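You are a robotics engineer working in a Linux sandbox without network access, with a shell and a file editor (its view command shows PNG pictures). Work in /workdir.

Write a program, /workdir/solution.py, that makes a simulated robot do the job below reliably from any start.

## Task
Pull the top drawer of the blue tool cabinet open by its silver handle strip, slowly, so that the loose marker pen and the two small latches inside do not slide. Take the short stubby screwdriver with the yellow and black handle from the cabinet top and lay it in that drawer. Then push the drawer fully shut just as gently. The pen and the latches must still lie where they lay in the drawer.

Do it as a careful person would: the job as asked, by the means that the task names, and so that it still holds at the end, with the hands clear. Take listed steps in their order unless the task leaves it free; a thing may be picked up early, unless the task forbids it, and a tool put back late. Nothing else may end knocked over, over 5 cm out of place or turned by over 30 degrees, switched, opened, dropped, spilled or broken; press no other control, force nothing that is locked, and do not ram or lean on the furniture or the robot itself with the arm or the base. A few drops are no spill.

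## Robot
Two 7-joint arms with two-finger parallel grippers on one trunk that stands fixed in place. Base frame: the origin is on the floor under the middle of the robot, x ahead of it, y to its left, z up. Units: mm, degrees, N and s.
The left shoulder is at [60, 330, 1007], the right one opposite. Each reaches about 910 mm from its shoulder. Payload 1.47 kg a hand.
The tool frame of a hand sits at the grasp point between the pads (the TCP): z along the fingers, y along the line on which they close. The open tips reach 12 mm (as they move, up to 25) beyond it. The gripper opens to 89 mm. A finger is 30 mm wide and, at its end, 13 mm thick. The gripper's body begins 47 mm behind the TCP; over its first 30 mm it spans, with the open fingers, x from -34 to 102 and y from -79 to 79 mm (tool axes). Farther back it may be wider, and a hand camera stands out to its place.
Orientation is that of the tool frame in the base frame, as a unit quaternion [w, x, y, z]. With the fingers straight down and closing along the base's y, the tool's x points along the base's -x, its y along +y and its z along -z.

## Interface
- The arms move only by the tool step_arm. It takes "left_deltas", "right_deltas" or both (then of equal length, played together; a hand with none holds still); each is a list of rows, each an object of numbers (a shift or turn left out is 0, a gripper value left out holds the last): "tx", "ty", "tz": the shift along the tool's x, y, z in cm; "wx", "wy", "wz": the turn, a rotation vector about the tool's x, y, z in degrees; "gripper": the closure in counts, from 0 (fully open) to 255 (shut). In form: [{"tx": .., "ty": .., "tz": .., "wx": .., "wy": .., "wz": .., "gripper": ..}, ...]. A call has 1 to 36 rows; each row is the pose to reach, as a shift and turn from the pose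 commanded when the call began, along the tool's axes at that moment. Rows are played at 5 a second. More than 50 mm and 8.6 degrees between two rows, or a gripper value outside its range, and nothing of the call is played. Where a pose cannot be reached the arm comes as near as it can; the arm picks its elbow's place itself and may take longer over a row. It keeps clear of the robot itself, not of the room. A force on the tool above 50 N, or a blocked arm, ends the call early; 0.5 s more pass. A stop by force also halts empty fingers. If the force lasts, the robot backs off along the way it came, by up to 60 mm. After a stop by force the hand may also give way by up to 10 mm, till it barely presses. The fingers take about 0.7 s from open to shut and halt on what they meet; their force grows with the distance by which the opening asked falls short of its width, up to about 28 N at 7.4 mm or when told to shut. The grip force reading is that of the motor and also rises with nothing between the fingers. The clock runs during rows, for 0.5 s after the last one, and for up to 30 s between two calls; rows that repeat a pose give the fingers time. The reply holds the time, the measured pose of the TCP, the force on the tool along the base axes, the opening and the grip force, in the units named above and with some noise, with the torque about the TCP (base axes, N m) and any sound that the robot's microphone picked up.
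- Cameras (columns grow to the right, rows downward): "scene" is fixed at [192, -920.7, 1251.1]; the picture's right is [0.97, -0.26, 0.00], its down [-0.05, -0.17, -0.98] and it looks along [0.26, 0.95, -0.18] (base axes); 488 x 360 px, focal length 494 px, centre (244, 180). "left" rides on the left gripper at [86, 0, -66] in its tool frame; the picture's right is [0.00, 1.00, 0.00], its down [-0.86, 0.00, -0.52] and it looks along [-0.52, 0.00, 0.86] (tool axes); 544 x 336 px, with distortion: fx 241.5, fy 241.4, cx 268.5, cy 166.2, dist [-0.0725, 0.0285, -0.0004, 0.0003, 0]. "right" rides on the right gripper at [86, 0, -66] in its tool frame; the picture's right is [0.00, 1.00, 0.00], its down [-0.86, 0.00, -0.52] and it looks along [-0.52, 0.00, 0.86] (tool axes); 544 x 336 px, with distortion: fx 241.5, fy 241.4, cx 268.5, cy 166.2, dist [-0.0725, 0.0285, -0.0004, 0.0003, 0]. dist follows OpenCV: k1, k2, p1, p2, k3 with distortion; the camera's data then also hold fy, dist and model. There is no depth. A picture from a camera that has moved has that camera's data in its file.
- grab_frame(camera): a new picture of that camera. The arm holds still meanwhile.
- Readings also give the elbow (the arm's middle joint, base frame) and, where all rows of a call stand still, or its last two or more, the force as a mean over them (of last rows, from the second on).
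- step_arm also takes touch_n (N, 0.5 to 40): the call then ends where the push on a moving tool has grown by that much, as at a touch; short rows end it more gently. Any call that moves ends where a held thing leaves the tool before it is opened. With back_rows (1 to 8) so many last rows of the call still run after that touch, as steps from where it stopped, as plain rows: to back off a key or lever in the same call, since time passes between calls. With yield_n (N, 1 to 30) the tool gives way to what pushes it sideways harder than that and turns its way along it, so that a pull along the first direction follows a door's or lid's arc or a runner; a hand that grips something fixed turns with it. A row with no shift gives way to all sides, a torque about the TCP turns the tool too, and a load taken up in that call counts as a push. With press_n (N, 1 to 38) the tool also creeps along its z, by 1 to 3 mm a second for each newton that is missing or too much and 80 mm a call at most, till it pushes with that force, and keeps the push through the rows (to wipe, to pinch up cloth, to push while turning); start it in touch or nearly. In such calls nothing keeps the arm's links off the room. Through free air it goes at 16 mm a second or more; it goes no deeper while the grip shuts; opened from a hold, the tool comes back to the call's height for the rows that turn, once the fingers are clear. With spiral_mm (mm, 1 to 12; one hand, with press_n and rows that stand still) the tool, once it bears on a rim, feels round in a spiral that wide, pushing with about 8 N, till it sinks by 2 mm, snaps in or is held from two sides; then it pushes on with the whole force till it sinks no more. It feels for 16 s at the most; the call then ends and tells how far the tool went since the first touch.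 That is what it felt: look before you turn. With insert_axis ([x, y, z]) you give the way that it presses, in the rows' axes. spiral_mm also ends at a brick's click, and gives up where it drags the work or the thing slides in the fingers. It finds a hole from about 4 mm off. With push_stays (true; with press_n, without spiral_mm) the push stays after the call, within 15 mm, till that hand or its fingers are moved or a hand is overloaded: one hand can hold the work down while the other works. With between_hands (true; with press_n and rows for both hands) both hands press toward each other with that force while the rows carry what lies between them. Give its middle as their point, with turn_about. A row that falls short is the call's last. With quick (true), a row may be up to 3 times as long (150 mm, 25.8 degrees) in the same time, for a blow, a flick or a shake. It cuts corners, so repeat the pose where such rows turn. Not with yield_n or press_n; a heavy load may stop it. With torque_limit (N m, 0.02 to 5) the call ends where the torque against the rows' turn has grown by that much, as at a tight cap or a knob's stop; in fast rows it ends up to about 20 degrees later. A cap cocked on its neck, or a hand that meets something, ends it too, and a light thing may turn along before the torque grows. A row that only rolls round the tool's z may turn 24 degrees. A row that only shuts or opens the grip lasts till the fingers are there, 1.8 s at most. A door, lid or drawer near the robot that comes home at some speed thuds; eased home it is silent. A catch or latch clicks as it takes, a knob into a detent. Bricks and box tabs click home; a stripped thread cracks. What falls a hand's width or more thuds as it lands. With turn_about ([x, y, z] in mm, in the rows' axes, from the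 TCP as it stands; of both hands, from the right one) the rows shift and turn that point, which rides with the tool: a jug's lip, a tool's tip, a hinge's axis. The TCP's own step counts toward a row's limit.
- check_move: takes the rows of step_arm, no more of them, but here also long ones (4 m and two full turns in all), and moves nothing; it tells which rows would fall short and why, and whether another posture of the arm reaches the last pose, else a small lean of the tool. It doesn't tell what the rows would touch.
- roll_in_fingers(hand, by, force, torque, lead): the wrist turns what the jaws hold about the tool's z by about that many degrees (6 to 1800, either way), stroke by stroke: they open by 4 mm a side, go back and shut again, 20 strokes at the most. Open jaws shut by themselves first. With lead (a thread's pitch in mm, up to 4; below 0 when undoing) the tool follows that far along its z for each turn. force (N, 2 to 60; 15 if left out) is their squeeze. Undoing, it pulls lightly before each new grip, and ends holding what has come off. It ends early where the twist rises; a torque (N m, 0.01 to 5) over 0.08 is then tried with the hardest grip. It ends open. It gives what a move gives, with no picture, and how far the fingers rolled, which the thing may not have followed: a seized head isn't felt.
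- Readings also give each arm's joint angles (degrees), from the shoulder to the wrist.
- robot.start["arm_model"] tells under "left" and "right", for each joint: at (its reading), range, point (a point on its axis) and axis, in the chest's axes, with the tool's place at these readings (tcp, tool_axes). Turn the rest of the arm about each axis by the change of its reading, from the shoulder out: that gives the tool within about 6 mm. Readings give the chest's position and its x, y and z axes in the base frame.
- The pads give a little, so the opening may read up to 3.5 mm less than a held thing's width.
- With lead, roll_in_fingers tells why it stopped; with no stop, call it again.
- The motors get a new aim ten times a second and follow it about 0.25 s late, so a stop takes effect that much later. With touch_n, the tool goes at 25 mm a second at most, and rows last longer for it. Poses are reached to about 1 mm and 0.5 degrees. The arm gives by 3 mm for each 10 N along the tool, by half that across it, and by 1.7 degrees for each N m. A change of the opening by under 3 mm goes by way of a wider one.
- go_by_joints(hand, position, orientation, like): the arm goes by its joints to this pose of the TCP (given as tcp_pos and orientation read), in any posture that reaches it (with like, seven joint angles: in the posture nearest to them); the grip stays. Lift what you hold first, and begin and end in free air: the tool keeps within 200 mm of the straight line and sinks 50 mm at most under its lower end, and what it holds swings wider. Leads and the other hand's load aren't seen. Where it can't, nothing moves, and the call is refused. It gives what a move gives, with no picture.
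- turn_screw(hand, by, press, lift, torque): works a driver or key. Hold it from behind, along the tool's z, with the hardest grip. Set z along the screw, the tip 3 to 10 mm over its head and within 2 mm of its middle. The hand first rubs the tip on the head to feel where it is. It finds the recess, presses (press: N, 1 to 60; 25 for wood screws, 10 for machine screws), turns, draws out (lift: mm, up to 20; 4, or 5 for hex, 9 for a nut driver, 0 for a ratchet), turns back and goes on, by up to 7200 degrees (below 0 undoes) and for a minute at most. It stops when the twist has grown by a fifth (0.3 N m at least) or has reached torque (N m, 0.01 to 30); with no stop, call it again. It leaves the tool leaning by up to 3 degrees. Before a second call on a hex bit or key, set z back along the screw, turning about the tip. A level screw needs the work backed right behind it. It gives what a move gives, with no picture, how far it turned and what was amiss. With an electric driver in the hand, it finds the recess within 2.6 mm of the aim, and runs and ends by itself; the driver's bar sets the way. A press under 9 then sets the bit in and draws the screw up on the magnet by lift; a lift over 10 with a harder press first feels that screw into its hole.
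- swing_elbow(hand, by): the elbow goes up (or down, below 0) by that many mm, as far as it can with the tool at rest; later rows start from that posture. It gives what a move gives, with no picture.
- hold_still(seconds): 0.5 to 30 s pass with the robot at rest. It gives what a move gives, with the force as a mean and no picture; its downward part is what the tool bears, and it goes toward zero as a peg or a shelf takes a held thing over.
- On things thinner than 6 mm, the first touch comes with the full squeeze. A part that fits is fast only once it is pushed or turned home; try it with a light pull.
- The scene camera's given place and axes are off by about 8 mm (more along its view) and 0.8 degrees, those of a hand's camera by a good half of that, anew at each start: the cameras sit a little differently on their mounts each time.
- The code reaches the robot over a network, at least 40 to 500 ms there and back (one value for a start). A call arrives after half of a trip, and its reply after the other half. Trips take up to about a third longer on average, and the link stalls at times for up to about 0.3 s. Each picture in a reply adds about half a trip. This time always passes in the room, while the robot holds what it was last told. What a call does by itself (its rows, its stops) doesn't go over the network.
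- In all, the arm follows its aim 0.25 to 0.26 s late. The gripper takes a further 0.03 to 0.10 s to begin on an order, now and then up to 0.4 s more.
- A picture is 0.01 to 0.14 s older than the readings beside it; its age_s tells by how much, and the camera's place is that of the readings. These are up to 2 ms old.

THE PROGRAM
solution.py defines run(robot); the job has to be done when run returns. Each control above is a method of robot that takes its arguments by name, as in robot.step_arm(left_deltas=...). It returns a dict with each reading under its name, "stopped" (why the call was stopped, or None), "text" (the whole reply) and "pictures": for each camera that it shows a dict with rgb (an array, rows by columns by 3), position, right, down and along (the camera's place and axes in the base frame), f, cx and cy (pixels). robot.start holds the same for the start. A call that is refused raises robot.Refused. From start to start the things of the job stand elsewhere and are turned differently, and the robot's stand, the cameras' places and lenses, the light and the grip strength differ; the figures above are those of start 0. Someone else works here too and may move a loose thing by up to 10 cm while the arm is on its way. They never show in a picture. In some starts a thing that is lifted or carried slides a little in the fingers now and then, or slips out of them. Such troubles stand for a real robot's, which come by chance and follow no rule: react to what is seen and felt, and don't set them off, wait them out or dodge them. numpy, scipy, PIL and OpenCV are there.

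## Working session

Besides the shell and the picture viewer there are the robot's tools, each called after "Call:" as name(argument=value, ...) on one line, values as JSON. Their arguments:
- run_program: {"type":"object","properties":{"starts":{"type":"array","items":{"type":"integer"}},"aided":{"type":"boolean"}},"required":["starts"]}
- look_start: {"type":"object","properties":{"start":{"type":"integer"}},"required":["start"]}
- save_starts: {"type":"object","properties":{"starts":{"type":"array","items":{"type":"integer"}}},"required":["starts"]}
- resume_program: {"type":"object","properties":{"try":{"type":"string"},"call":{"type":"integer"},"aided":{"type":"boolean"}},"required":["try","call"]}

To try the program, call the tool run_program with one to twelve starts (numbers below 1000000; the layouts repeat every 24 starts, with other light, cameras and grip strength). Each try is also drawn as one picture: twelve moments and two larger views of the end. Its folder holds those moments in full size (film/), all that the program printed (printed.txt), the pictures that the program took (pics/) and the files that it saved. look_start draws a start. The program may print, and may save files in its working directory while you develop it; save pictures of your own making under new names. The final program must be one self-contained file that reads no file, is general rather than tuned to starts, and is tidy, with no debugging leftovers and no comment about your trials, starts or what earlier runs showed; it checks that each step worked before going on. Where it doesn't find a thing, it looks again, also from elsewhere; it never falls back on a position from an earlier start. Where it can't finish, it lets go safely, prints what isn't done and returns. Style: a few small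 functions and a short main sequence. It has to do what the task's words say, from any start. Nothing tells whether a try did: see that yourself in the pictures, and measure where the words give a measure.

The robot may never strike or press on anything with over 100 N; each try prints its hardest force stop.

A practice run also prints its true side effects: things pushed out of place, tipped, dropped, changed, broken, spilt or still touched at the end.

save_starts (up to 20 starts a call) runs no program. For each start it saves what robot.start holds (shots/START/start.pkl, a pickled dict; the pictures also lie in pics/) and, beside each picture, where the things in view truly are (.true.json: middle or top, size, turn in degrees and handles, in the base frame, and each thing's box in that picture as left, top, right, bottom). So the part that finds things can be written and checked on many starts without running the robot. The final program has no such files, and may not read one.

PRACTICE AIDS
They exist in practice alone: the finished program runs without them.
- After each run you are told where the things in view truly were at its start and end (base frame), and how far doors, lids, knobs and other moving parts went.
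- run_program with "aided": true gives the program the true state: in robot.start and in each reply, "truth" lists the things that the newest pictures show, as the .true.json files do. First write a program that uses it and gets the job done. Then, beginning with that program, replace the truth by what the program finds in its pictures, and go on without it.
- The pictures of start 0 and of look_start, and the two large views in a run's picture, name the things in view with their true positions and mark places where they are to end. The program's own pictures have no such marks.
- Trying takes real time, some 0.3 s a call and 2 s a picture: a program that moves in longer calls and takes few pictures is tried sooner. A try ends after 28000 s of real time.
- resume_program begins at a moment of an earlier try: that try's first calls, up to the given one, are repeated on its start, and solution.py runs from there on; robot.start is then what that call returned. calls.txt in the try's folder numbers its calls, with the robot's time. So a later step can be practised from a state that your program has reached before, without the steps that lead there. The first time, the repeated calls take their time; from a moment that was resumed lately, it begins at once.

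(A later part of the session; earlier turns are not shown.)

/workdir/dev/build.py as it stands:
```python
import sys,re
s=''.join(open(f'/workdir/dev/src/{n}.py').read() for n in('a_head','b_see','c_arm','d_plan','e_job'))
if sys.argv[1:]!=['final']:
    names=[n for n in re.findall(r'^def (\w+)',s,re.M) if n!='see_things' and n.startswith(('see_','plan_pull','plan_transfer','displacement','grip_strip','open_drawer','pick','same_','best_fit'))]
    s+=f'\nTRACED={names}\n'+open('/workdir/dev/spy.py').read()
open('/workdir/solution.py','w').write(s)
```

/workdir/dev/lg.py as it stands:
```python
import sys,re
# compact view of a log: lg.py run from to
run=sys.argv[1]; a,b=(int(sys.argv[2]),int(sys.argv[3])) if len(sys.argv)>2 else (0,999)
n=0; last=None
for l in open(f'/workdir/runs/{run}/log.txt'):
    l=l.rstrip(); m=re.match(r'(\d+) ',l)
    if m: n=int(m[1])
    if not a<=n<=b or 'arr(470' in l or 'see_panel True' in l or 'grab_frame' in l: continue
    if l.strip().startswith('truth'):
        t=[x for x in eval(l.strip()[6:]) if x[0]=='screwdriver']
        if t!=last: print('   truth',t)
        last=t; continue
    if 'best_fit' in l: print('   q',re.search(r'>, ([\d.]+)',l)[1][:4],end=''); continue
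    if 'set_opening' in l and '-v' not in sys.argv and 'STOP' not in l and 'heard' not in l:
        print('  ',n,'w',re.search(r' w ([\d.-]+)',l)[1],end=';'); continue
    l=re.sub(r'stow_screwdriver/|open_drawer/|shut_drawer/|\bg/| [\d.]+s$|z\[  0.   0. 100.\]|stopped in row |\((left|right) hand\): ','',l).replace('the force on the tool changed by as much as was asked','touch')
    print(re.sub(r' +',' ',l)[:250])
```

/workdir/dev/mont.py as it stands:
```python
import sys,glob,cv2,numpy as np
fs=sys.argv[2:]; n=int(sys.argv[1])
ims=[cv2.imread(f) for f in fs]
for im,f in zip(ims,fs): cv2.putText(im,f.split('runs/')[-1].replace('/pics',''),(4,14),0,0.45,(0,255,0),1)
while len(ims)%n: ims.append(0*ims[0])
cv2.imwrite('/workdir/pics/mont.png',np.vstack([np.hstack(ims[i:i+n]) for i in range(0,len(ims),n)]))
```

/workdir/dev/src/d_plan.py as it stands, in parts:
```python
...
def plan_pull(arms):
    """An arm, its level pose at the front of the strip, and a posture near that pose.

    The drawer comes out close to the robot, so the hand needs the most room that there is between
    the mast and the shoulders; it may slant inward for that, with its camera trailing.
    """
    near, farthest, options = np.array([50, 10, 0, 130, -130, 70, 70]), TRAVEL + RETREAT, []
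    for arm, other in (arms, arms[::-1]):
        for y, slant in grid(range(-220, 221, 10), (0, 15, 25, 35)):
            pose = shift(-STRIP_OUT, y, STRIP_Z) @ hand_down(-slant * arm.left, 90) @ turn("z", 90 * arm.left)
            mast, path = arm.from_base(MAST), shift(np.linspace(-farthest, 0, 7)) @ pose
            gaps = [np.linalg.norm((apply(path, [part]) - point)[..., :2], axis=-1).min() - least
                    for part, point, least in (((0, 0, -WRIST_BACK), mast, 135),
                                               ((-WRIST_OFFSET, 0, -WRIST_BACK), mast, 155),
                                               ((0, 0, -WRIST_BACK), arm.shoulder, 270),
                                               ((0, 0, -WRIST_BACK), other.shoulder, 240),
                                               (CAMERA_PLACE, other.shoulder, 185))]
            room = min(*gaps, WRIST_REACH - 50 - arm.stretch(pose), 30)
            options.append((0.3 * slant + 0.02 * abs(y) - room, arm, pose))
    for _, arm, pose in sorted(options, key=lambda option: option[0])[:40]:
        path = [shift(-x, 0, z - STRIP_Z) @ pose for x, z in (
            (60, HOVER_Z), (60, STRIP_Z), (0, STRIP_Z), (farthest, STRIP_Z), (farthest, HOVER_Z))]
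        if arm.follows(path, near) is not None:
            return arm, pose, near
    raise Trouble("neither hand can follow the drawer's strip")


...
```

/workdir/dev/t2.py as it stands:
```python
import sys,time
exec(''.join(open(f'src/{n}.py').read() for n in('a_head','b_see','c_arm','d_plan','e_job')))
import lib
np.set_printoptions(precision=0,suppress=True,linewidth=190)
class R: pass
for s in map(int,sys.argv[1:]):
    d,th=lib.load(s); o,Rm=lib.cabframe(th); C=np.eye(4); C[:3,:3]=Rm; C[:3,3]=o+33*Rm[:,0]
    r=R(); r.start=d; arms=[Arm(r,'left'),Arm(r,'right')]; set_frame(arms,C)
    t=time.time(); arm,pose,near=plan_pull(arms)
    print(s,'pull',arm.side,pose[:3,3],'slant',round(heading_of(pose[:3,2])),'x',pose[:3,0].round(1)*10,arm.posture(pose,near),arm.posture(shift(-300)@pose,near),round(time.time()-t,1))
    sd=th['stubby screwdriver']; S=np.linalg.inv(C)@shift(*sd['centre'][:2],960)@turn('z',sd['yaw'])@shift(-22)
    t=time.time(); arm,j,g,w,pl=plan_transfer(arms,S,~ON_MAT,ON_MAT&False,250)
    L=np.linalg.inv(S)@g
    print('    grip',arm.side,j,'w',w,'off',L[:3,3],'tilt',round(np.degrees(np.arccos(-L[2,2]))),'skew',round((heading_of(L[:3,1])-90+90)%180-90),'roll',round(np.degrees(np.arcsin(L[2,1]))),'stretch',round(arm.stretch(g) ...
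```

```bash
cd /workdir/dev; sed -i 's/for _, arm, pose in sorted(options, key=lambda option: option\[0\])\[:40\]:/for _, arm, pose in sorted(options, key=lambda option: option[0])[:120]:/' src/d_plan.py; grep -n ':120' src/d_plan.py; time python3 t2.py $(seq 0 23) 2>&1 | cut -c1-200; python3 build.py
```

```text
59:    for _, arm, pose in sorted(options, key=lambda option: option[0])[:120]:
0 pull left [-34. 110. 916.] slant -35 x [-6. -8.  0.] [  44.    8.   -3.  154. -127.   78.   76.] [ 80.  23.  12. 131. -82.  99.  65.] 2.8
    grip left [  6.  13.  -1.  80.  17.  75. -56.] w 68 off [-4.  0. 34.] tilt 20 skew 0 roll 0 stretch 533 place [-115.    4.  886.] -103 3.2
1 pull left [-34.  10. 916.] slant -35 x [-6. -8.  0.] [  50.   18.   -0.  138. -163.   66.   83.] [  88.    8.   17.  155. -110.   86.   73.] 0.4
    grip right [ -4.  16.   0.  72.   0.  92. -54.] w 68 off [ 0.  0. 30.] tilt 0 skew 0 roll 0 stretch 522 place [-116. -208.  882.] 50 2.5
2 pull left [-34. -20. 916.] slant -25 x [-4. -9.  0.] [  49.   21.   -1.  132. -154.   65.   79.] [  84.    9.   15.  153. -106.   87.   72.] 0.4
    grip right [-12.  37.   0.  42.  20. 101. -87.] w 68 off [-4.  0. 34.] tilt 20 skew 0 roll 0 stretch 582 place [-117. -180.  886.] 79 2.1
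3 pull left [-34. -20. 916.] slant -25 x [-4. -9.  0.] [  49.   21.   -1.  132. -155.   65.   79.] [  84.    9.   15.  153. -106.   87.   72.] 0.3
    grip left [ 28.  16.  -0.  83.   6.  52. -12.] w 68 off [ 6.  0. 34.] tilt 30 skew 0 roll 0 stretch 578 place [-97.   4. 886.] -38 1.8
4 pull left [-34. -70. 916.] slant -25 x [-4. -9.  0.] [  49.   21.   -1.  132. -154.   65.   79.] [  84.    9.   15.  153. -106.   87.   72.] 0.3
    grip left [ 23.  32.  -0.  47.   0. 101.  44.] w 58 off [ 5.  0. 30.] tilt 0 skew -10 roll 0 stretch 571 place [-148.   99.  882.] 21 1.7
5 pull right [-34.   0. 916.] slant 0 x [ 0. 10.  0.] [  51.   31.    1.  117. -124.   71.   64.] [ 81.  19.  13. 138. -88.  95.  67.] 0.3
    grip left [   2.   17.   -2.   90.   66.   55. -100.] w 68 off [-11.  -3.  35.] tilt 60 skew 10 roll -8 stretch 626 place [-116.  -53.  887.] -108 2.2
6 pull left [-34. -40. 916.] slant -35 x [-6. -8.  0.] [  50.   18.   -0.  138. -163.   66.   83.] [  88.    8.   17.  155. -110.   86.   73.] 0.3
    grip left [ 17.  28.  -0.  63.  25.  72. -58.] w 68 off [ 7.  0. 34.] tilt 30 skew 0 roll 0 stretch 598 place [-106.   38.  886.] -71 1.8
7 pull left [-34. -40. 916.] slant -35 x [-6. -8.  0.] [  50.   18.   -0.  138. -163.   66.   83.] [  88.    8.   17.  155. -110.   86.   73.] 0.4
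    grip left [  29.   17.    1.   71.   -9.   86. -122.] w 68 off [ 2.  0. 32.] tilt 10 skew 0 roll 0 stretch 538 place [-82. 143. 884.] -151 2.0
8 pull left [-34. -40. 916.] slant -35 x [-6. -8.  0.] [  50.   18.   -0.  138. -163.   66.   83.] [  88.    8.   17.  155. -110.   86.   73.] 0.4
    grip left [  5.  32.  -0.  59.  38.  75. -73.] w 68 off [-8.  0. 34.] tilt 40 skew 0 roll 0 stretch 613 place [-106.   88.  886.] -73 1.8
9 pull left [-34. -90. 916.] slant -35 x [-6. -8.  0.] [  50.   18.   -0.  138. -163.   66.   83.] [  88.    8.   17.  155. -110.   86.   73.] 0.3
    grip left [29. 20.  0. 69. -7. 84. 40.] w 68 off [-2.  0. 32.] tilt 10 skew 0 roll 0 stretch 550 place [-130.   64.  884.] 11 2.1
10 pull left [-34. -40. 916.] slant -35 x [-6. -8.  0.] [  50.   18.   -0.  138. -163.   66.   83.] [  88.    8.   17.  155. -110.   86.   73.] 0.3
    grip right [ 31.  12.   1.  83. -12.  69.  38.] w 68 off [ 4. -0. 34.] tilt 20 skew 0 roll 0 stretch 536 place [-108.    2.  886.] -34 2.2
11 pull left [-34. -40. 916.] slant -35 x [-6. -8.  0.] [  50.   18.   -0.  138. -163.   66.   83.] [  88.    8.   17.  155. -110.   86.   73.] 0.3
    grip right [ 21.  18.  -0.  68.   0.  94. 115.] w 58 off [ 0.  0. 30.] tilt 0 skew 0 roll 0 stretch 532 place [-116.  -80.  882.] -94 1.9
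12 pull right [-34.  40. 916.] slant 35 x [-6.  8.  0.] [  50.   18.   -0.  138. -163.   66.   83.] [  88.    8.   17.  155. -110.   86.   73.] 0.4
    grip right [  8.   6.  -2. 106.  69.  38. -87.] w 68 off [11. -2. 31.] tilt 60 skew -10 roll 0 stretch 605 place [-106.  -43.  883.] 78 2.2
13 pull left [-34. -70. 916.] slant -25 x [-4. -9.  0.] [  49.   21.   -1.  132. -154.   65.   79.] [  84.    9.   15.  153. -106.   87.   72.] 0.3
    grip left [ 28.  14.   1.  80. -14.  71.  44.] w 68 off [ 4.  0. 34.] tilt 20 skew 0 roll 0 stretch 543 place [-119.   93.  886.] 42 2.2
14 pull left [-34.  10. 916.] slant -35 x [-6. -8.  0.] [  50.   18.   -0.  138. -163.   66.   83.] [  88.    8.   17.  155. -110.   86.   73.] 0.4
    grip right [ 14.  20.  -1.  70.  19.  82. -66.] w 68 off [ 4.  0. 34.] tilt 20 skew 0 roll 0 stretch 552 place [-117.   28.  886.] 78 1.9
15 pull left [-34. -70. 916.] slant -25 x [-4. -9.  0.] [  49.   21.   -1.  132. -154.   65.   79.] [  84.    9.   15.  153. -106.   87.   72.] 0.3
    grip left [21. 22.  0. 66. -1. 82.  5.] w 68 off [-2. -0. 32.] tilt 10 skew 0 roll 0 stretch 563 place [-130.   97.  884.] -17 1.8
16 pull left [-34. -40. 916.] slant -35 x [-6. -8.  0.] [  50.   18.   -0.  138. -163.   66.   83.] [  88.    8.   17.  155. -110.   86.   73.] 0.3
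    grip right [24. 21.  0. 64. -0. 95. -3.] w 68 off [ 0.  0. 30.] tilt 0 skew 0 roll 0 stretch 541 place [-140.  -48.  882.] 27 1.7
17 pull left [-34. -40. 916.] slant -35 x [-6. -8.  0.] [  50.   18.   -0.  138. -163.   66.   83.] [  88.    8.   17.  155. -110.   86.   73.] 0.3
    grip right [ 12.  33.   0.  46.  -0. 101. -65.] w 68 off [ 0.  0. 30.] tilt 0 skew 0 roll 0 stretch 573 place [-116. -160.  882.] 77 2.1
18 pull right [-34.  70. 916.] slant 25 x [-4.  9.  0.] [  49.   21.   -1.  132. -154.   65.   79.] [  84.    9.   15.  153. -106.   87.   72.] 0.3
    grip right [ 41.  37.  -0.  56. -50.  80.  85.] w 68 off [-10.  -0.  33.] tilt 50 skew 0 roll 0 stretch 620 place [ -96. -119.  885.] -69 1.9
19 pull left [-34. -40. 916.] slant -35 x [-6. -8.  0.] [  50.   18.   -0.  138. -163.   66.   83.] [  88.    8.   17.  155. -110.   86.   73.] 0.3
    grip left [34. 19. -0. 73.  3. 67. -9.] w 68 off [-4.  0. 34.] tilt 20 skew 0 roll 0 stretch 572 place [-119.    3.  886.] -42 1.9
20 pull left [-34. -90. 916.] slant -35 x [-6. -8.  0.] [  50.   18.   -0.  138. -163.   66.   83.] [  88.    8.   17.  155. -110.   86.   73.] 0.3
    grip right [ 22.  22.  -1.  71.  27.  71. -62.] w 68 off [ 6. -0. 34.] tilt 30 skew 0 roll 0 stretch 577 place [-105.   42.  886.] 78 1.7
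21 pull left [-34. -40. 916.] slant -35 x [-6. -8.  0.] [  50.   18.   -0.  138. -163.   66.   83.] [  88.    8.   17.  155. -110.   86.   73.] 0.3
    grip right [32.  9.  0. 87. -2. 64.  7.] w 68 off [ 4. -0. 34.] tilt 20 skew 0 roll 0 stretch 530 place [-119.   61.  886.] 41 1.8
22 pull left [-34. -90. 916.] slant -35 x [-6. -8.  0.] [  50.   18.   -0.  138. -163.   66.   83.] [  88.    8.   17.  155. -110.   86.   72.] 0.3
    grip right [ 13.  29.  -1.  60.  30.  84. -77.] w 68 off [ 6.  0. 34.] tilt 30 skew 0 roll 0 stretch 579 place [-116.   -6.  886.] 89 1.6
23 pull left [-34. -40. 916.] slant -35 x [-6. -8.  0.] [  50.   18.   -0.  138. -163.   66.   83.] [  88.    8.   17.  155. -110.   86.   73.] 0.3
    grip right [  1.  35.   0.  58.  50.  82. -87.] w 68 off [-10.   0.  33.] tilt 50 skew 0 roll 0 stretch 609 place [-105.   70.  885.] 83 1.7
real	0m58.502s
user	0m49.375s
sys	0m9.276s
```

Call:
run_program(starts=[0,14,6,7,9,10,11,13,15,16,17,18], aided=true)

```text
start 0: the program ran to its end; ended at 228 s after 79 calls; force stops 0; side effects: none; picture: runs/013_start0/film.png
truly, at the start (base frame, mm): top tool cabinet drawer middle [704.0, 210.0, 872.0], slid to 0.0 (shut 0.0, open 375.0); stubby screwdriver middle [681.0, 159.0, 976.0], turned -58.0 degrees
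truly, at the end (base frame, mm): top tool cabinet drawer middle [704.0, 210.0, 872.0], slid to 0.0 (shut 0.0, open 375.0); stubby screwdriver middle [643.0, 211.0, 861.0], turned -84.0 degrees; latch middle [769.0, 136.0, 859.0], turned 49.0 degrees; latch middle [860.0, 18.0, 859.0], turned -177.0 degrees; marker pen middle [636.0, 446.0, 861.0], turned -126.0 degrees
truly, parts that move: top tool cabinet drawer slides from 0 (shut) to 375 (open) mm: 0 at the start, 0 to 238.1 on the way, 0 at the end; second tool cabinet drawer slides from 0 (shut) to 375 (open) mm: 0 at the start, 0 to 0 on the way, 0 at the end; third tool cabinet drawer slides from 0 (shut) to 375 (open) mm: 0 at the start, 0 to 0 on the way, 0 at the end; fourth tool cabinet drawer slides from 0 (shut) to 375 (open) mm: 0 at the start, 0 to 0 on the way, 0 at the end
Done.

start 14: the program ran to its end; ended at 135 s after 52 calls; force stops 0; side effects: none; picture: runs/013_start14/film.png
truly, at the start (base frame, mm): top tool cabinet drawer middle [646.0, -100.0, 872.0], slid to 0.0 (shut 0.0, open 375.0); stubby screwdriver middle [636.0, -94.0, 976.0], turned -102.0 degrees; hex key middle [584.0, -160.0, 962.0], turned -84.0 degrees; flat screwdriver middle [715.0, -63.0, 975.0], turned -86.0 degrees
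truly, at the end (base frame, mm): top tool cabinet drawer middle [409.0, -100.0, 872.0], slid to 237.2 (shut 0.0, open 375.0); stubby screwdriver middle [409.0, -129.0, 869.0], turned -99.0 degrees; top tool cabinet drawer inside top [499.0, -100.0, 852.0], turned -90.0 degrees; latch middle [329.0, -304.0, 859.0], turned -139.0 degrees; latch middle [423.0, -351.0, 859.0], turned -14.0 degrees; marker pen middle [481.0, 56.0, 861.0], turned -73.0 degrees
truly, parts that move: top tool cabinet drawer slides from 0 (shut) to 375 (open) mm: 0 at the start, 0 to 237.2 on the way, 237.2 at the end; second tool cabinet drawer slides from 0 (shut) to 375 (open) mm: 0 at the start, 0 to 0 on the way, 0 at the end; third tool cabinet drawer slides from 0 (shut) to 375 (open) mm: 0 at the start, 0 to 0 on the way, 0 at the end; fourth tool cabinet drawer slides from 0 (shut) to 375 (open) mm: 0 at the start, 0 to 0 on the way, 0 at the end
Stopped: the drawer is not seen open.
Not done: lay the screwdriver in it; shut the drawer.

start 6: the program ran to its end; ended at 227 s after 74 calls; force stops 0; side effects: none; picture: runs/013_start6/film.png
truly, at the start (base frame, mm): top tool cabinet drawer middle [646.0, -50.0, 872.0], slid to 0.0 (shut 0.0, open 375.0); stubby screwdriver middle [695.0, -5.0, 976.0], turned 109.0 degrees; hex key middle [617.0, -283.0, 962.0], turned -84.0 degrees
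truly, at the end (base frame, mm): top tool cabinet drawer middle [646.0, -50.0, 872.0], slid to -0.0 (shut 0.0, open 375.0); stubby screwdriver middle [635.0, 4.0, 869.0], turned 66.0 degrees; latch middle [671.0, -207.0, 859.0], turned -111.0 degrees; latch middle [819.0, -254.0, 859.0], turned -139.0 degrees; marker pen middle [766.0, 171.0, 861.0], turned -127.0 degrees
truly, parts that move: top tool cabinet drawer slides from 0 (shut) to 375 (open) mm: 0 at the start, 0 to 237.5 on the way, -0 at the end; second tool cabinet drawer slides from 0 (shut) to 375 (open) mm: 0 at the start, 0 to 0 on the way, 0 at the end; third tool cabinet drawer slides from 0 (shut) to 375 (open) mm: 0 at the start, 0 to 0 on the way, 0 at the end; fourth tool cabinet drawer slides from 0 (shut) to 375 (open) mm: 0 at the start, 0 to 0 on the way, 0 at the end
Done.

start 7: the program ran to its end; ended at 255 s after 101 calls; force stops 0; side effects: none; picture: runs/013_start7/film.png
truly, at the start (base frame, mm): top tool cabinet drawer middle [646.0, -50.0, 872.0], slid to 0.0 (shut 0.0, open 375.0); stubby screwdriver middle [583.0, 82.0, 976.0], turned -151.0 degrees; hex key middle [617.0, -74.0, 962.0], turned -84.0 degrees
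truly, at the end (base frame, mm): top tool cabinet drawer middle [646.0, -50.0, 872.0], slid to 0.0 (shut 0.0, open 375.0); stubby screwdriver middle [643.0, 7.0, 866.0], turned -137.0 degrees; latch middle [585.0, -119.0, 859.0], turned -70.0 degrees; latch middle [579.0, -279.0, 859.0], turned 46.0 degrees; marker pen middle [731.0, 146.0, 861.0], turned -171.0 degrees
truly, parts that move: top tool cabinet drawer slides from 0 (shut) to 375 (open) mm: 0 at the start, 0 to 238.2 on the way, 0 at the end; second tool cabinet drawer slides from 0 (shut) to 375 (open) mm: 0 at the start, 0 to 0 on the way, 0 at the end; third tool cabinet drawer slides from 0 (shut) to 375 (open) mm: 0 at the start, 0 to 0 on the way, 0 at the end; fourth tool cabinet drawer slides from 0 (shut) to 375 (open) mm: 0 at the start, 0 to 0 on the way, 0 at the end
Done.

start 9: the program ran to its end; ended at 215 s after 72 calls; force stops 0; side effects: none; picture: runs/013_start9/film.png
truly, at the start (base frame, mm): top tool cabinet drawer middle [646.0, 0.0, 872.0], slid to 0.0 (shut 0.0, open 375.0); stubby screwdriver middle [640.0, 73.0, 976.0], turned 11.0 degrees; hex key middle [617.0, -103.0, 962.0], turned -84.0 degrees; flat screwdriver middle [748.0, -5.0, 975.0], turned -86.0 degrees
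truly, at the end (base frame, mm): top tool cabinet drawer middle [646.0, 0.0, 872.0], slid to 0.0 (shut 0.0, open 375.0); stubby screwdriver middle [653.0, 32.0, 869.0], turned 73.0 degrees; latch middle [656.0, -127.0, 859.0], turned -110.0 degrees; latch middle [742.0, -190.0, 859.0], turned 99.0 degrees; marker pen middle [810.0, 80.0, 861.0], turned 148.0 degrees
truly, parts that move: top tool cabinet drawer slides from 0 (shut) to 375 (open) mm: 0 at the start, 0 to 238.5 on the way, 0 at the end; second tool cabinet drawer slides from 0 (shut) to 375 (open) mm: 0 at the start, 0 to 0 on the way, 0 at the end; third tool cabinet drawer slides from 0 (shut) to 375 (open) mm: 0 at the start, 0 to 0 on the way, 0 at the end; fourth tool cabinet drawer slides from 0 (shut) to 375 (open) mm: 0 at the start, 0 to 0 on the way, 0 at the end
Done.

start 10: the program ran to its end; ended at 232 s after 74 calls; force stops 0; side effects: none; picture: runs/013_start10/film.png
truly, at the start (base frame, mm): top tool cabinet drawer middle [646.0, -50.0, 872.0], slid to 0.0 (shut 0.0, open 375.0); stubby screwdriver middle [625.0, -56.0, 976.0], turned 176.0 degrees; hex key middle [617.0, -255.0, 962.0], turned -84.0 degrees; flat screwdriver middle [748.0, -157.0, 975.0], turned -86.0 degrees
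truly, at the end (base frame, mm): top tool cabinet drawer middle [646.0, -50.0, 872.0], slid to 0.0 (shut 0.0, open 375.0); stubby screwdriver middle [644.0, -14.0, 869.0], turned 133.0 degrees
truly, parts that move: top tool cabinet drawer slides from 0 (shut) to 375 (open) mm: 0 at the start, 0 to 238.9 on the way, 0 at the end; second tool cabinet drawer slides from 0 (shut) to 375 (open) mm: 0 at the start, 0 to 0 on the way, 0 at the end; third tool cabinet drawer slides from 0 (shut) to 375 (open) mm: 0 at the start, 0 to 0 on the way, 0 at the end; fourth tool cabinet drawer slides from 0 (shut) to 375 (open) mm: 0 at the start, 0 to 0 on the way, 0 at the end
Done.

start 11: the program ran to its end; ended at 216 s after 78 calls; force stops 0; side effects: none; picture: runs/013_start11/film.png
truly, at the start (base frame, mm): top tool cabinet drawer middle [646.0, -50.0, 872.0], slid to 0.0 (shut 0.0, open 375.0); stubby screwdriver middle [577.0, -152.0, 976.0], turned -94.0 degrees; hex key middle [685.0, -110.0, 962.0], turned -84.0 degrees
truly, at the end (base frame, mm): top tool cabinet drawer middle [646.0, -50.0, 872.0], slid to 0.0 (shut 0.0, open 375.0); stubby screwdriver middle [667.0, -262.0, 869.0], turned -45.0 degrees; latch middle [744.0, -168.0, 859.0], turned 36.0 degrees; marker pen middle [608.0, 47.0, 861.0], turned -41.0 degrees
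truly, parts that move: top tool cabinet drawer slides from 0 (shut) to 375 (open) mm: 0 at the start, 0 to 238.4 on the way, 0 at the end; second tool cabinet drawer slides from 0 (shut) to 375 (open) mm: 0 at the start, 0 to 0 on the way, 0 at the end; third tool cabinet drawer slides from 0 (shut) to 375 (open) mm: 0 at the start, 0 to 0 on the way, 0 at the end; fourth tool cabinet drawer slides from 0 (shut) to 375 (open) mm: 0 at the start, 0 to 0 on the way, 0 at the end
Done.

start 13: the program ran to its end; ended at 226 s after 81 calls; force stops 0; side effects: none; picture: runs/013_start13/film.png
truly, at the start (base frame, mm): top tool cabinet drawer middle [696.0, 0.0, 872.0], slid to 0.0 (shut 0.0, open 375.0); stubby screwdriver middle [643.0, 86.0, 976.0], turned -168.0 degrees; hex key middle [667.0, -28.0, 962.0], turned -84.0 degrees
truly, at the end (base frame, mm): top tool cabinet drawer middle [696.0, 0.0, 872.0], slid to -0.0 (shut 0.0, open 375.0); stubby screwdriver middle [707.0, 73.0, 869.0], turned -131.0 degrees; latch middle [676.0, -107.0, 859.0], turned -85.0 degrees; latch middle [768.0, -254.0, 859.0], turned -154.0 degrees
truly, parts that move: top tool cabinet drawer slides from 0 (shut) to 375 (open) mm: 0 at the start, 0 to 239.5 on the way, -0 at the end; second tool cabinet drawer slides from 0 (shut) to 375 (open) mm: 0 at the start, 0 to 0 on the way, 0 at the end; third tool cabinet drawer slides from 0 (shut) to 375 (open) mm: 0 at the start, 0 to 0 on the way, 0 at the end; fourth tool cabinet drawer slides from 0 (shut) to 375 (open) mm: 0 at the start, 0 to 0 on the way, 0 at the end
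Done.

start 15: the program ran to its end; ended at 238 s after 98 calls; force stops 0; side effects: none; picture: runs/013_start15/film.png
truly, at the start (base frame, mm): top tool cabinet drawer middle [696.0, 0.0, 872.0], slid to 0.0 (shut 0.0, open 375.0); stubby screwdriver middle [679.0, 94.0, 976.0], turned -17.0 degrees; hex key middle [667.0, -150.0, 962.0], turned -84.0 degrees
truly, at the end (base frame, mm): top tool cabinet drawer middle [696.0, 0.0, 872.0], slid to -0.0 (shut 0.0, open 375.0); stubby screwdriver middle [672.0, 217.0, 868.0], turned 136.0 degrees; latch middle [719.0, -83.0, 859.0], turned 85.0 degrees; latch middle [642.0, -263.0, 859.0], turned -50.0 degrees; marker pen middle [814.0, 105.0, 861.0], turned -1.0 degrees
truly, parts that move: top tool cabinet drawer slides from 0 (shut) to 375 (open) mm: 0 at the start, 0 to 239.7 on the way, -0 at the end; second tool cabinet drawer slides from 0 (shut) to 375 (open) mm: 0 at the start, 0 to 0 on the way, 0 at the end; third tool cabinet drawer slides from 0 (shut) to 375 (open) mm: 0 at the start, 0 to 0 on the way, 0 at the end; fourth tool cabinet drawer slides from 0 (shut) to 375 (open) mm: 0 at the start, 0 to 0 on the way, 0 at the end
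The screwdriver slipped out of the fingers.
Done.

start 16: the program ran to its end; ended at 219 s after 77 calls; force stops 0; side effects: none; picture: runs/013_start16/film.png
truly, at the start (base frame, mm): top tool cabinet drawer middle [646.0, -50.0, 872.0], slid to 0.0 (shut 0.0, open 375.0); stubby screwdriver middle [597.0, -93.0, 976.0], turned 27.0 degrees; hex key middle [685.0, -110.0, 962.0], turned -84.0 degrees
truly, at the end (base frame, mm): top tool cabinet drawer middle [646.0, -50.0, 872.0], slid to 0.0 (shut 0.0, open 375.0); stubby screwdriver middle [630.0, 11.0, 869.0], turned 9.0 degrees; latch middle [680.0, -155.0, 859.0], turned 140.0 degrees
truly, parts that move: top tool cabinet drawer slides from 0 (shut) to 375 (open) mm: 0 at the start, 0 to 238.9 on the way, 0 at the end; second tool cabinet drawer slides from 0 (shut) to 375 (open) mm: 0 at the start, 0 to 0 on the way, 0 at the end; third tool cabinet drawer slides from 0 (shut) to 375 (open) mm: 0 at the start, 0 to 0 on the way, 0 at the end; fourth tool cabinet drawer slides from 0 (shut) to 375 (open) mm: 0 at the start, 0 to 0 on the way, 0 at the end
Done.

start 17: the program ran to its end; ended at 216 s after 74 calls; force stops 0; side effects: none; picture: runs/013_start17/film.png
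truly, at the start (base frame, mm): top tool cabinet drawer middle [646.0, -50.0, 872.0], slid to 0.0 (shut 0.0, open 375.0); stubby screwdriver middle [653.0, -187.0, 976.0], turned 77.0 degrees
truly, at the end (base frame, mm): top tool cabinet drawer middle [646.0, -50.0, 872.0], slid to -0.0 (shut 0.0, open 375.0); stubby screwdriver middle [659.0, -19.0, 869.0], turned 66.0 degrees; latch middle [610.0, -202.0, 859.0], turned 141.0 degrees
truly, parts that move: top tool cabinet drawer slides from 0 (shut) to 375 (open) mm: 0 at the start, 0 to 238.7 on the way, -0 at the end; second tool cabinet drawer slides from 0 (shut) to 375 (open) mm: 0 at the start, 0 to 0 on the way, 0 at the end; third tool cabinet drawer slides from 0 (shut) to 375 (open) mm: 0 at the start, 0 to 0 on the way, 0 at the end; fourth tool cabinet drawer slides from 0 (shut) to 375 (open) mm: 0 at the start, 0 to 0 on the way, 0 at the end
Done.

start 18: the program ran to its end; ended at 256 s after 86 calls; force stops 0; side effects: none; picture: runs/013_start18/film.png
truly, at the start (base frame, mm): top tool cabinet drawer middle [696.0, 0.0, 872.0], slid to 0.0 (shut 0.0, open 375.0); stubby screwdriver middle [829.0, -144.0, 976.0], turned -39.0 degrees
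truly, at the end (base frame, mm): top tool cabinet drawer middle [696.0, 0.0, 872.0], slid to -0.0 (shut 0.0, open 375.0); stubby screwdriver middle [701.0, 105.0, 868.0], turned 81.0 degrees
truly, parts that move: top tool cabinet drawer slides from 0 (shut) to 375 (open) mm: 0 at the start, 0 to 239 on the way, -0 at the end; second tool cabinet drawer slides from 0 (shut) to 375 (open) mm: 0 at the start, 0 to 0 on the way, 0 at the end; third tool cabinet drawer slides from 0 (shut) to 375 (open) mm: 0 at the start, 0 to 0 on the way, 0 at the end; fourth tool cabinet drawer slides from 0 (shut) to 375 (open) mm: 0 at the start, 0 to 0 on the way, 0 at the end
The screwdriver slipped out of the fingers.
Done.
```

```bash
cd /workdir; cat > dev/chk.py <<'EOF'
import sys,glob,re,numpy as np
# moves of the contents between the truth lines of a log
for d in sorted(glob.glob('/workdir/runs/'+sys.argv[1])):
    rows=[eval(l.strip()[6:]) for l in open(d+'/log.txt') if l.strip().startswith('truth')]
    seen={}
    out=[]
    for r in rows:
        for n,c,y in r:
            if n in('latch','marker pen'): out.append((n[0],tuple(int(v) for v in c[:2]),y))
    u=[]
    for o in out:
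        if o not in u: u.append(o)
    print(d.split('/')[-1],sorted(u))
EOF
python3 dev/chk.py '013*'; python3 dev/lg.py 013_start14 36 60 | cut -c1-230; grep see_panel runs/013_start14/log.txt; ls runs/013_start14/pics
```

```text
013_start0 [('l', (601, -32), 49.0), ('l', (691, -150), -177.0), ('m', (467, 278), -126.0)]
013_start10 [('l', (337, -120), 3.0), ('l', (341, -279), 64.0), ('m', (550, 100), 48.0)]
013_start11 [('l', (343, -117), 35.0), ('l', (505, -168), 36.0), ('m', (370, 47), -41.0)]
013_start13 [('l', (437, -107), -85.0), ('l', (528, -254), -154.0)]
013_start14 [('l', (329, -304), -139.0), ('l', (423, -351), -14.0), ('m', (481, 56), -73.0)]
013_start15 [('l', (402, -263), -50.0), ('l', (479, -83), 85.0), ('m', (574, 105), -1.0)]
013_start16 [('l', (396, -309), -57.0), ('l', (441, -154), 140.0)]
013_start17 [('l', (371, -202), 141.0), ('l', (548, -297), 38.0)]
013_start18 [('l', (474, -66), -154.0), ('l', (547, -245), 112.0), ('m', (640, 99), 124.0)]
013_start6 [('l', (434, -207), -111.0), ('l', (582, -254), -139.0), ('m', (529, 171), -127.0)]
013_start7 [('l', (341, -279), 46.0), ('l', (347, -119), -70.0), ('m', (493, 146), -171.0)]
013_start9 [('l', (417, -127), -110.0), ('l', (503, -190), 99.0), ('m', (571, 80), 148.0), ('m', (572, 80), 148.0)]
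36 t105.3 lay/line r [636.8, -78.0, 1039.0] F [-1.1, -1.1, -0.5] w 34.6 q [16, 22, 3, 81, 18, 68, -65]
37 t107.3 lay/line r [585.3, -115.3, 1040.7] F [0.6, -0.2, -0.3] w 34.6 q [14, 9, 2, 97, 19, 65, -69]
38 t110.8 lay/line r [408.4, -114.2, 1039.6] F [-0.2, 0.4, -1.5] w 34.6 q [20, -23, 4, 132, 20, 61, -63]
39 t113.6 lay/line r [409.4, -113.3, 920.8] F [0.5, 0.0, -1.1] w 34.6 q [22, -15, 4, 145, 26, 41, -71]
40 t117.7 lay/set_down/line r [409.8, -112.5, 886.6] F [0.4, -0.3, 1.1] w 34.6 q [23, -11, 4, 147, 29, 35, -74] STOP 18 touch; the
   41 w 41.2;   42 w 54.2;43 t123.2 set_down/travel/line r [409.3, -113.3, 926.8] F [-0.5, 0.2, -0.9] w 54.2 q [22, -16, 4, 145, 26, 42, -71]
44 t125.6 rise/travel/line r [408.5, -112.8, 1120.1] F [-0.8, -0.5, 0.2] w 54.2 q [20, -23, 2, 119, 19, 73, -60]
   45 w 88.8;46 t130.2 look_in_drawer/look_at/swing r [307.8, -109.1, 1126.0] F [-0.2, -0.5, -0.1] w 88.8 q [48, -50, 10, 143, -29, 64, 65]
   truth [('screwdriver', [409.0, -129.0, 869.0], -99.0)]
 > see_panel False
48 t131.4 look_in_drawer/look_at/swing r [307.9, -48.9, 1125.6] F [-0.2, 0.2, -0.2] w 88.8 q [54, -37, 11, 135, -33, 66, 74]
 > see_panel False
50 t132.9 look_in_drawer/look_at/swing r [307.4, -169.3, 1125.5] F [-0.4, -0.5, -0.6] w 88.8 q [41, -62, 8, 149, -24, 65, 53]
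 > see_panel False
52 t135.0 run/let_go/park/swing r [279.4, -420.3, 1267.3] F [-0.4, 0.1, 0.3] w 88.8 q [-21, -31, 0, 93, 0, 118, -2]
   > see_panel True 0.0s
   > see_panel False 0.0s
   > see_panel False 0.0s
   > see_panel False 0.0s
000_left.json
000_left.png
000_right.json
000_right.png
000_scene.json
000_scene.png
033_left.json
033_left.png
035_left.json
035_left.png
039_right.json
039_right.png
043_right.json
043_right.png
048_right.json
048_right.png
065_right.json
065_right.png
067_right.json
067_right.png
070_right.json
070_right.png
```

View /workdir/runs/013_start14/film.png

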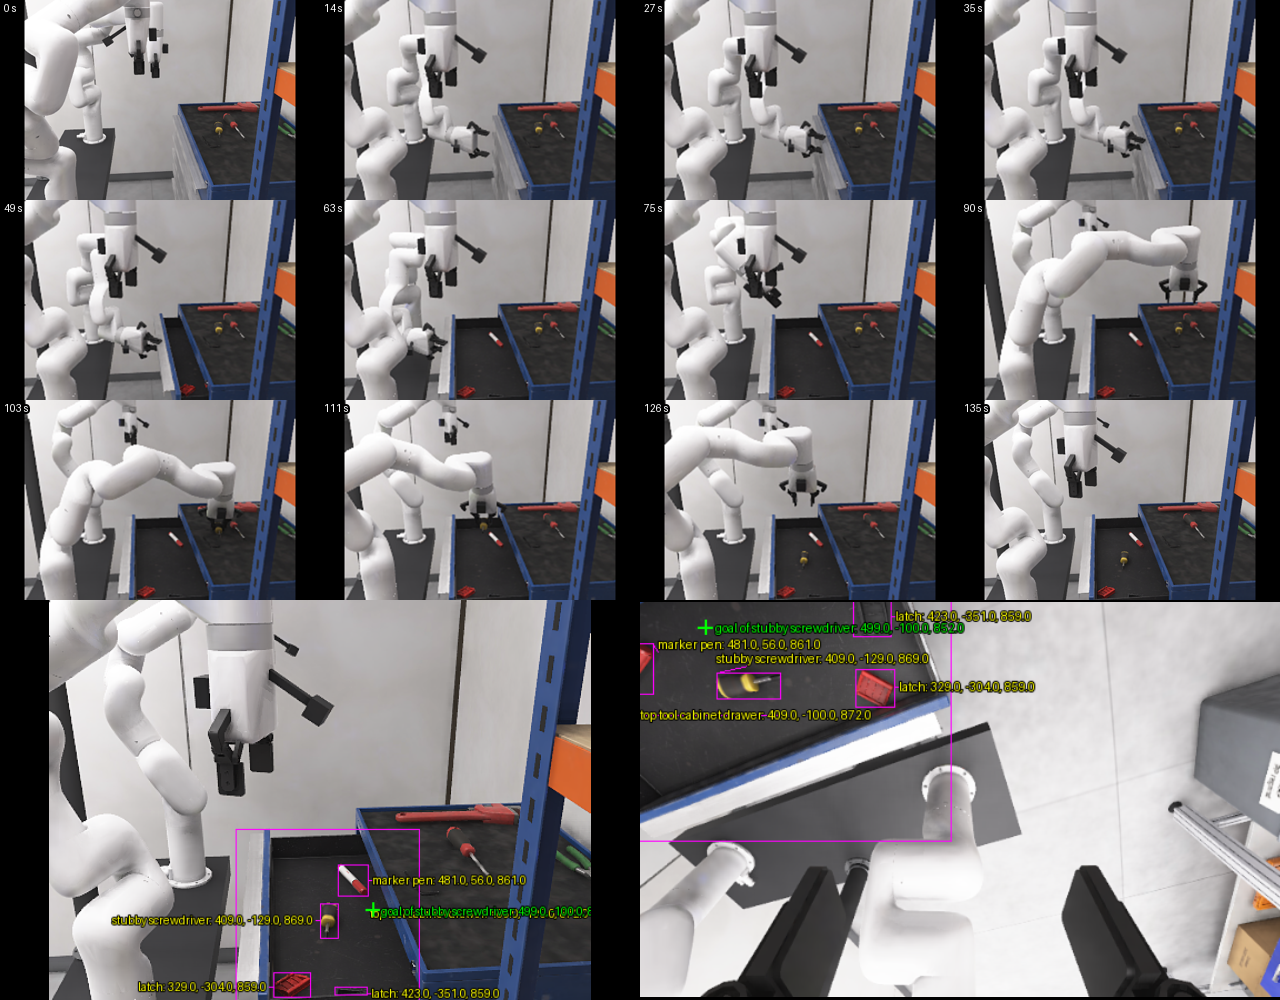

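```bash
cd /workdir; python3 dev/mont.py 2 runs/013_start14/pics/033_left.png runs/013_start14/pics/065_right.png runs/013_start14/pics/067_right.png runs/013_start14/pics/039_right.png; python3 - <<'EOF'
import cv2
for f in ('033_left','065_right'):
    im=cv2.imread(f'/workdir/runs/013_start14/pics/{f}.png')[...,::-1]
    print(f); print(im[225:262,272].tolist())
EOF
```

```text
033_left
[[42, 40, 42], [43, 42, 43], [53, 53, 53], [55, 55, 56], [50, 49, 51], [44, 42, 45], [34, 33, 38], [50, 52, 63], [89, 93, 111], [97, 104, 130], [126, 136, 170], [121, 138, 182], [125, 147, 200], [117, 141, 199], [116, 142, 201], [119, 145, 205], [122, 148, 209], [127, 153, 213], [128, 153, 212], [135, 158, 212], [157, 174, 220], [174, 184, 218], [171, 176, 196], [255, 255, 255], [255, 254, 255], [254, 254, 255], [255, 255, 255], [255, 255, 255], [255, 255, 255], [254, 254, 254], [255, 255, 255], [255, 255, 255], [255, 255, 255], [254, 254, 254], [255, 254, 255], [255, 255, 255], [255, 255, 255]]
065_right
[[115, 108, 107], [107, 101, 100], [102, 97, 96], [98, 94, 93], [97, 92, 91], [88, 83, 82], [60, 57, 56], [54, 51, 49], [68, 64, 62], [75, 70, 68], [77, 72, 70], [70, 66, 64], [75, 71, 71], [97, 94, 97], [84, 84, 93], [77, 80, 97], [95, 100, 126], [156, 164, 196], [180, 192, 232], [172, 191, 238], [167, 192, 243], [165, 192, 247], [161, 189, 246], [153, 183, 241], [153, 184, 243], [157, 187, 244], [171, 198, 249], [187, 205, 246], [224, 233, 255], [253, 255, 255], [255, 255, 255], [255, 255, 255], [255, 255, 255], [254, 254, 254], [255, 255, 255], [255, 255, 255], [255, 255, 255]]
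```

View /workdir/pics/mont.png

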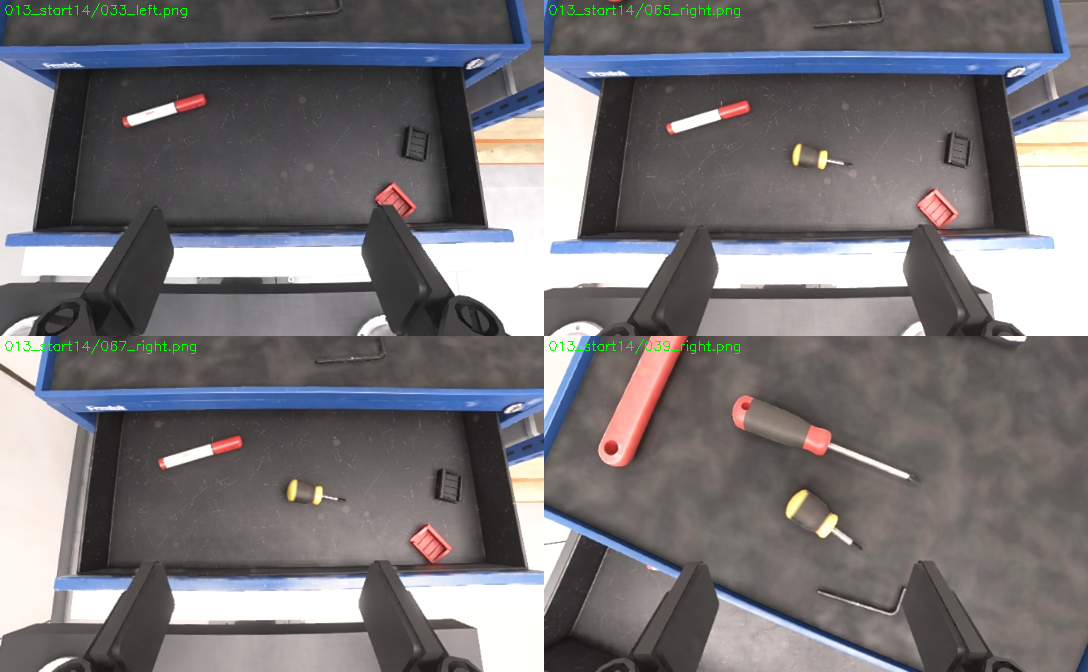

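```bash
cd /workdir; python3 dev/lg.py 013_start7 22 101 | cut -c1-210
```

```text
   truth [('screwdriver', [583.0, 82.0, 976.0], -151.0)]
 > see_panel False
23 t79.8 look_in_drawer/look_at/swing r [307.3, 19.2, 1126.2] F [0.1, -0.1, 0.2] w 88.4 q [65, -23, 7, 124, -39, 69, 83]
 > see_panel False
25 t81.3 look_in_drawer/look_at/swing r [307.3, -101.8, 1125.1] F [-0.1, -0.5, 0.2] w 88.4 q [50, -48, 9, 142, -30, 65, 66]
 > see_screwdriver None
27 t84.2 look_on_top/look_at/swing r [621.1, -40.2, 1255.4] F [-0.4, -0.9, 0.1] w 88.4 q [36, 13, -2, 66, -20, 70, 35]
   q 0.82 > see_screwdriver <[ 93.1 134.9 960. ] x[-88. -47. 0.] >
29 t87.9 nearest/alone/park/swing r [279.6, -420.4, 1267.1] F [-0.3, 0.1, 0.3] w 88.4 q [-21, -31, -1, 93, 0, 118, -2]
30 t90.1 look_on_top/look_at/swing l [572.3, 110.2, 1128.8] F [0.1, -1.3, -0.1] w 88.9 q [17, -8, 6, 111, 1, 46, -1]
   q 0.88 > see_screwdriver <[ 86.8 125.6 960. ] x[-89. -46. 0.] >
 > plan_transfer (left, [ 29.3 17.9 0.6 70.7 -8.7 86.1 -122.1], <[ 84.8 124.5 992.4] x[-87. -46. -17.] z[ 15. 8. -98.]>, 68, <[-72.2 32.7 884.4] x[-94. 29. -17.] z[ 17. -5. -98.]>)
32 t97.5 pick/swing l [580.1, 73.2, 1120.3] F [0.6, 0.0, 0.3] w 88.9 q [25, 18, 6, 70, -10, 86, -121]
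33 t99.2 pick/travel/line l [590.7, 78.8, 1050.7] F [0.2, 0.6, 0.5] w 88.9 q [27, 17, 2, 83, -9, 75, -121]
   q 0.85 > see_screwdriver <[ 79.7 141.1 960. ] x[-88. -48. 0.] >
 > displacement None
   35 w 88.9; > pick False
36 t102.8 rise/travel/line l [591.9, 79.4, 1120.4] F [0.2, -0.1, -0.5] w 88.9 q [27, 20, 2, 68, -9, 87, -123]
37 t106.1 look_on_top/look_at/swing l [566.3, 101.5, 1128.7] F [0.0, 0.3, 0.3] w 88.9 q [26, -8, -2, 111, 0, 46, 0]
   q 0.80 > see_screwdriver <[ 86.6 125.6 960. ] x[-89. -46. 0.] >
 > plan_transfer (left, [29.3 17.9 0.6 70.7 -8.6 86.1 57.9], <[ 84.6 124.5 992.4] x[87. 46. 17.] z[ 15. 8. -98.]>, 68, <[-117. 46. 884.4] x[-46. 87. 17.] z[ -8. 15. -98.]>)
39 t110.5 pick/swing l [580.2, 73.4, 1120.0] F [-1.3, 0.0, 0.2] w 88.9 q [30, 18, 0, 71, -8, 86, 58]
40 t112.2 pick/travel/line l [592.0, 79.7, 1051.4] F [-0.7, -0.8, 0.3] w 88.9 q [29, 17, -1, 83, -8, 74, 58]
   q 0.88 > see_screwdriver <[ 94.3 128.1 960. ] x[-88. -47. 0.] >
 > displacement <[7.7 2.6 0. ] x[100. 0. 0.] >
   42 w 68.0;43 t116.0 pick/travel/line l [599.4, 83.7, 1036.4] F [-0.7, -0.3, 0.4] w 68.0 q [28, 18, -1, 84, -8, 72, 58]
44 t120.0 pick/line l [607.5, 85.3, 992.8] F [-0.6, -0.5, 0.1] w 68.0 q [28, 20, -1, 89, -8, 66, 58]
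   truth [('screwdriver', [609.0, 20.0, 974.0], -168.0)]
   q 0.66 > see_screwdriver <[123.1 47.6 960. ] x[-99. -15. 0.] >
 > displacement None
46 t122.8 pick/travel/line l [600.3, 82.0, 1050.9] F [-0.1, -0.4, 0.7] w 68.0 q [28, 19, -1, 81, -8, 75, 57]
   47 w 88.8; > pick False
48 t125.9 rise/travel/line l [599.1, 82.8, 1120.4] F [0.0, 0.2, -0.1] w 88.8 q [29, 21, -1, 66, -8, 87, 56]
49 t127.9 look_on_top/look_at/swing l [565.8, 101.8, 1129.4] F [-1.2, 0.0, -0.6] w 88.8 q [23, -8, 1, 112, 0, 45, 0]
   q 0.79 > see_screwdriver <[116.7 52.4 960. ] x[-96. -28. 0.] >
 > plan_transfer (right, [33.7 13.1 0.4 82.1 -6.6 65.9 19.2], <[112.4 51.2 993.8] x[90. 27. 34.] z[ 33. 10. -94.]>, 68, <[-97.1 60.8 885.8] x[65. 68. 34.] z[ 24. 25. -94.]>)
51 t132.8 alone/park/swing l [279.7, 420.1, 1266.7] F [-0.3, -0.4, -0.4] w 88.8 q [-22, -31, 0, 93, 0, 118, -2]
52 t134.8 pick/swing r [583.9, -1.6, 1120.1] F [0.1, 0.2, 0.4] w 88.4 q [29, 14, 6, 81, -8, 67, 20]
53 t136.4 pick/travel/line r [608.3, 4.8, 1050.4] F [0.1, -0.3, 1.1] w 88.4 q [33, 17, 0, 88, -7, 55, 20]
   q 0.69 > see_screwdriver <[118.1 66.6 960. ] x[-95. -30. 0.] >
 > displacement <[ 1.4 14.1 0. ] x[100. 0. 0.] >
   55 w 67.5;56 t140.4 pick/travel/line r [614.9, 21.4, 1035.4] F [-0.2, -0.3, 0.5] w 67.5 q [34, 21, 1, 85, -8, 56, 21]
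57 t144.4 pick/line r [629.0, 24.5, 993.7] F [0.2, 0.2, -0.3] w 67.5 q [33, 24, 1, 87, -8, 50, 21]
   q 0.72 > see_screwdriver <[121.2 68.1 960. ] x[-96. -29. 0.] >
 > displacement <[3.2 1.5 0. ] x[100. 0. 0.] >
   59 w 32.6; > pick True
60 t150.7 lay/line r [630.3, 24.7, 1039.0] F [-0.3, 0.2, 0.0] w 32.6 q [33, 24, 1, 80, -7, 57, 20]
61 t153.1 lay/line r [584.9, 19.9, 1040.9] F [0.0, 0.1, -0.6] w 32.6 q [25, 15, 8, 92, 3, 53, -15]
62 t156.6 lay/line r [417.8, 19.3, 1040.1] F [-0.5, 0.3, -0.8] w 32.6 q [30, -11, 14, 123, 5, 48, -6]
63 t159.4 lay/line r [419.5, 21.2, 920.9] F [-0.7, -0.1, 0.3] w 32.6 q [29, -2, 15, 135, 3, 27, -5]
64 t163.7 lay/set_down/line r [419.9, 20.6, 886.0] F [-0.5, -0.1, 0.2] w 32.6 q [29, 2, 15, 137, 1, 21, -4] STOP 18 touch; the
   65 w 38.1;   66 w 54.0;67 t169.4 set_down/travel/line r [419.4, 20.0, 926.6] F [-0.5, 0.9, 0.4] w 54.0 q [29, -3, 15, 134, 4, 28, -5]
68 t171.8 rise/travel/line r [419.6, 19.8, 1119.1] F [1.2, -0.9, -0.8] w 54.0 q [28, -12, 14, 111, 5, 61, -6]
   69 w 88.7;70 t176.0 look_in_drawer/look_at/swing r [307.1, -41.0, 1125.8] F [-1.0, 0.7, -0.1] w 88.7 q [55, -36, 11, 134, -34, 65, 75]
   truth [('screwdriver', [405.0, 7.0, 866.0], -137.0)]
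 > see_panel False
72 t177.4 look_in_drawer/look_at/swing r [308.1, 18.8, 1125.7] F [-1.0, 0.1, -0.7] w 88.7 q [67, -23, 5, 124, -40, 69, 83]
 > see_panel False
74 t179.0 look_in_drawer/look_at/swing r [307.9, -101.2, 1125.7] F [-0.1, -0.7, 0.0] w 88.7 q [50, -48, 10, 142, -30, 64, 66]
   q 0.81 > see_screwdriver <[-89.2 63.4 852. ] x[-66. -75. 0.] >
 > same_contents True
76 t182.4 grip_strip/swing r [202.1, 78.7, 1119.7] F [0.4, 0.7, -0.7] w 88.7 q [76, -34, 16, 154, -103, 56, 38]
77 t185.7 grip_strip/travel/line r [202.4, 79.9, 916.7] F [-0.1, 0.6, 0.2] w 88.7 q [74, 6, 27, 158, -114, 85, 74]
   78 w 0.0;79 t190.4 grip_strip/line r [214.4, 79.0, 916.0] F [-0.3, -0.2, 0.0] w 0.0 q [72, 6, 26, 158, -117, 85, 74] STOP 11 touch; the
80 t192.0 grip_strip/travel/line r [209.7, 78.5, 916.1] F [0.6, -0.8, 0.8] w 0.0 q [73, 6, 26, 158, -116, 85, 73]
   81 w 52.5;82 t196.3 grip_strip/line r [239.2, 78.2, 916.1] F [0.1, 0.0, 0.6] w 52.5 q [69, 5, 23, 158, -122, 82, 74]
   83 w 29.1;   84 w 24.0; > grip_strip -271.8940737508684
85 t207.8 slide_drawer/line r [306.9, 78.2, 916.0] F [-4.4, -5.1, 2.3] w 24.0 q [62, 6, 16, 157, -137, 78, 77]
86 t215.2 slide_drawer/line r [382.1, 78.6, 916.2] F [-5.2, -1.8, 1.8] w 24.0 q [54, 9, 9, 152, -151, 74, 79]
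87 t222.3 slide_drawer/line r [453.0, 78.7, 916.2] F [-5.3, 1.5, 0.2] w 24.0 q [48, 14, 4, 144, -162, 69, 82]
88 t227.9 slide_drawer/line r [476.0, 78.9, 916.2] F [6.9, 3.2, -0.2] w 24.0 q [47, 16, 3, 140, -164, 68, 82]
89 t229.6 run/line r [476.7, 78.8, 916.2] F [4.1, 2.8, 0.3] w 24.0 q [47, 16, 3, 140, -164, 67, 83]
90 t231.2 run/line r [477.1, 78.7, 916.2] F [1.4, 2.1, 0.0] w 24.0 q [47, 16, 3, 140, -164, 67, 83] heard: click
91 t232.9 run/line r [477.5, 78.7, 916.2] F [-1.1, 2.7, 0.2] w 24.0 q [46, 16, 3, 140, -165, 67, 83]
92 t234.6 run/line r [478.2, 78.9, 916.2] F [-4.1, 1.3, 0.0] w 24.0 q [46, 16, 3, 140, -165, 67, 83]
93 t236.2 run/line r [478.3, 79.0, 916.2] F [-7.3, -1.7, 2.4] w 24.0 q [46, 16, 3, 140, -165, 67, 83]
94 t237.9 run/line r [478.5, 79.0, 916.2] F [-11.2, -2.3, 3.7] w 24.0 q [46, 16, 3, 140, -166, 67, 83]
95 t240.0 run/line r [478.5, 79.0, 916.2] F [-5.1, 0.1, 1.6] w 24.0 q [46, 16, 3, 140, -165, 67, 83]
   96 w 28.9;   97 w 51.9;98 t246.3 leave_strip/travel/line r [445.6, 77.9, 916.2] F [-0.7, 0.6, -0.1] w 51.9 q [48, 13, 5, 144, -160, 69, 82]
99 t248.8 rise/travel/line r [446.1, 79.1, 1119.7] F [-0.9, -0.5, 0.0] w 51.9 q [45, -13, 5, 135, -153, 34, 68]
   100 w 89.1;101 t254.6 run/let_go/park/swing r [279.8, -420.2, 1267.9] F [-0.3, 0.6, 0.1] w 89.1 q [-22, -31, 0, 93, 0, 118, -2]
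```

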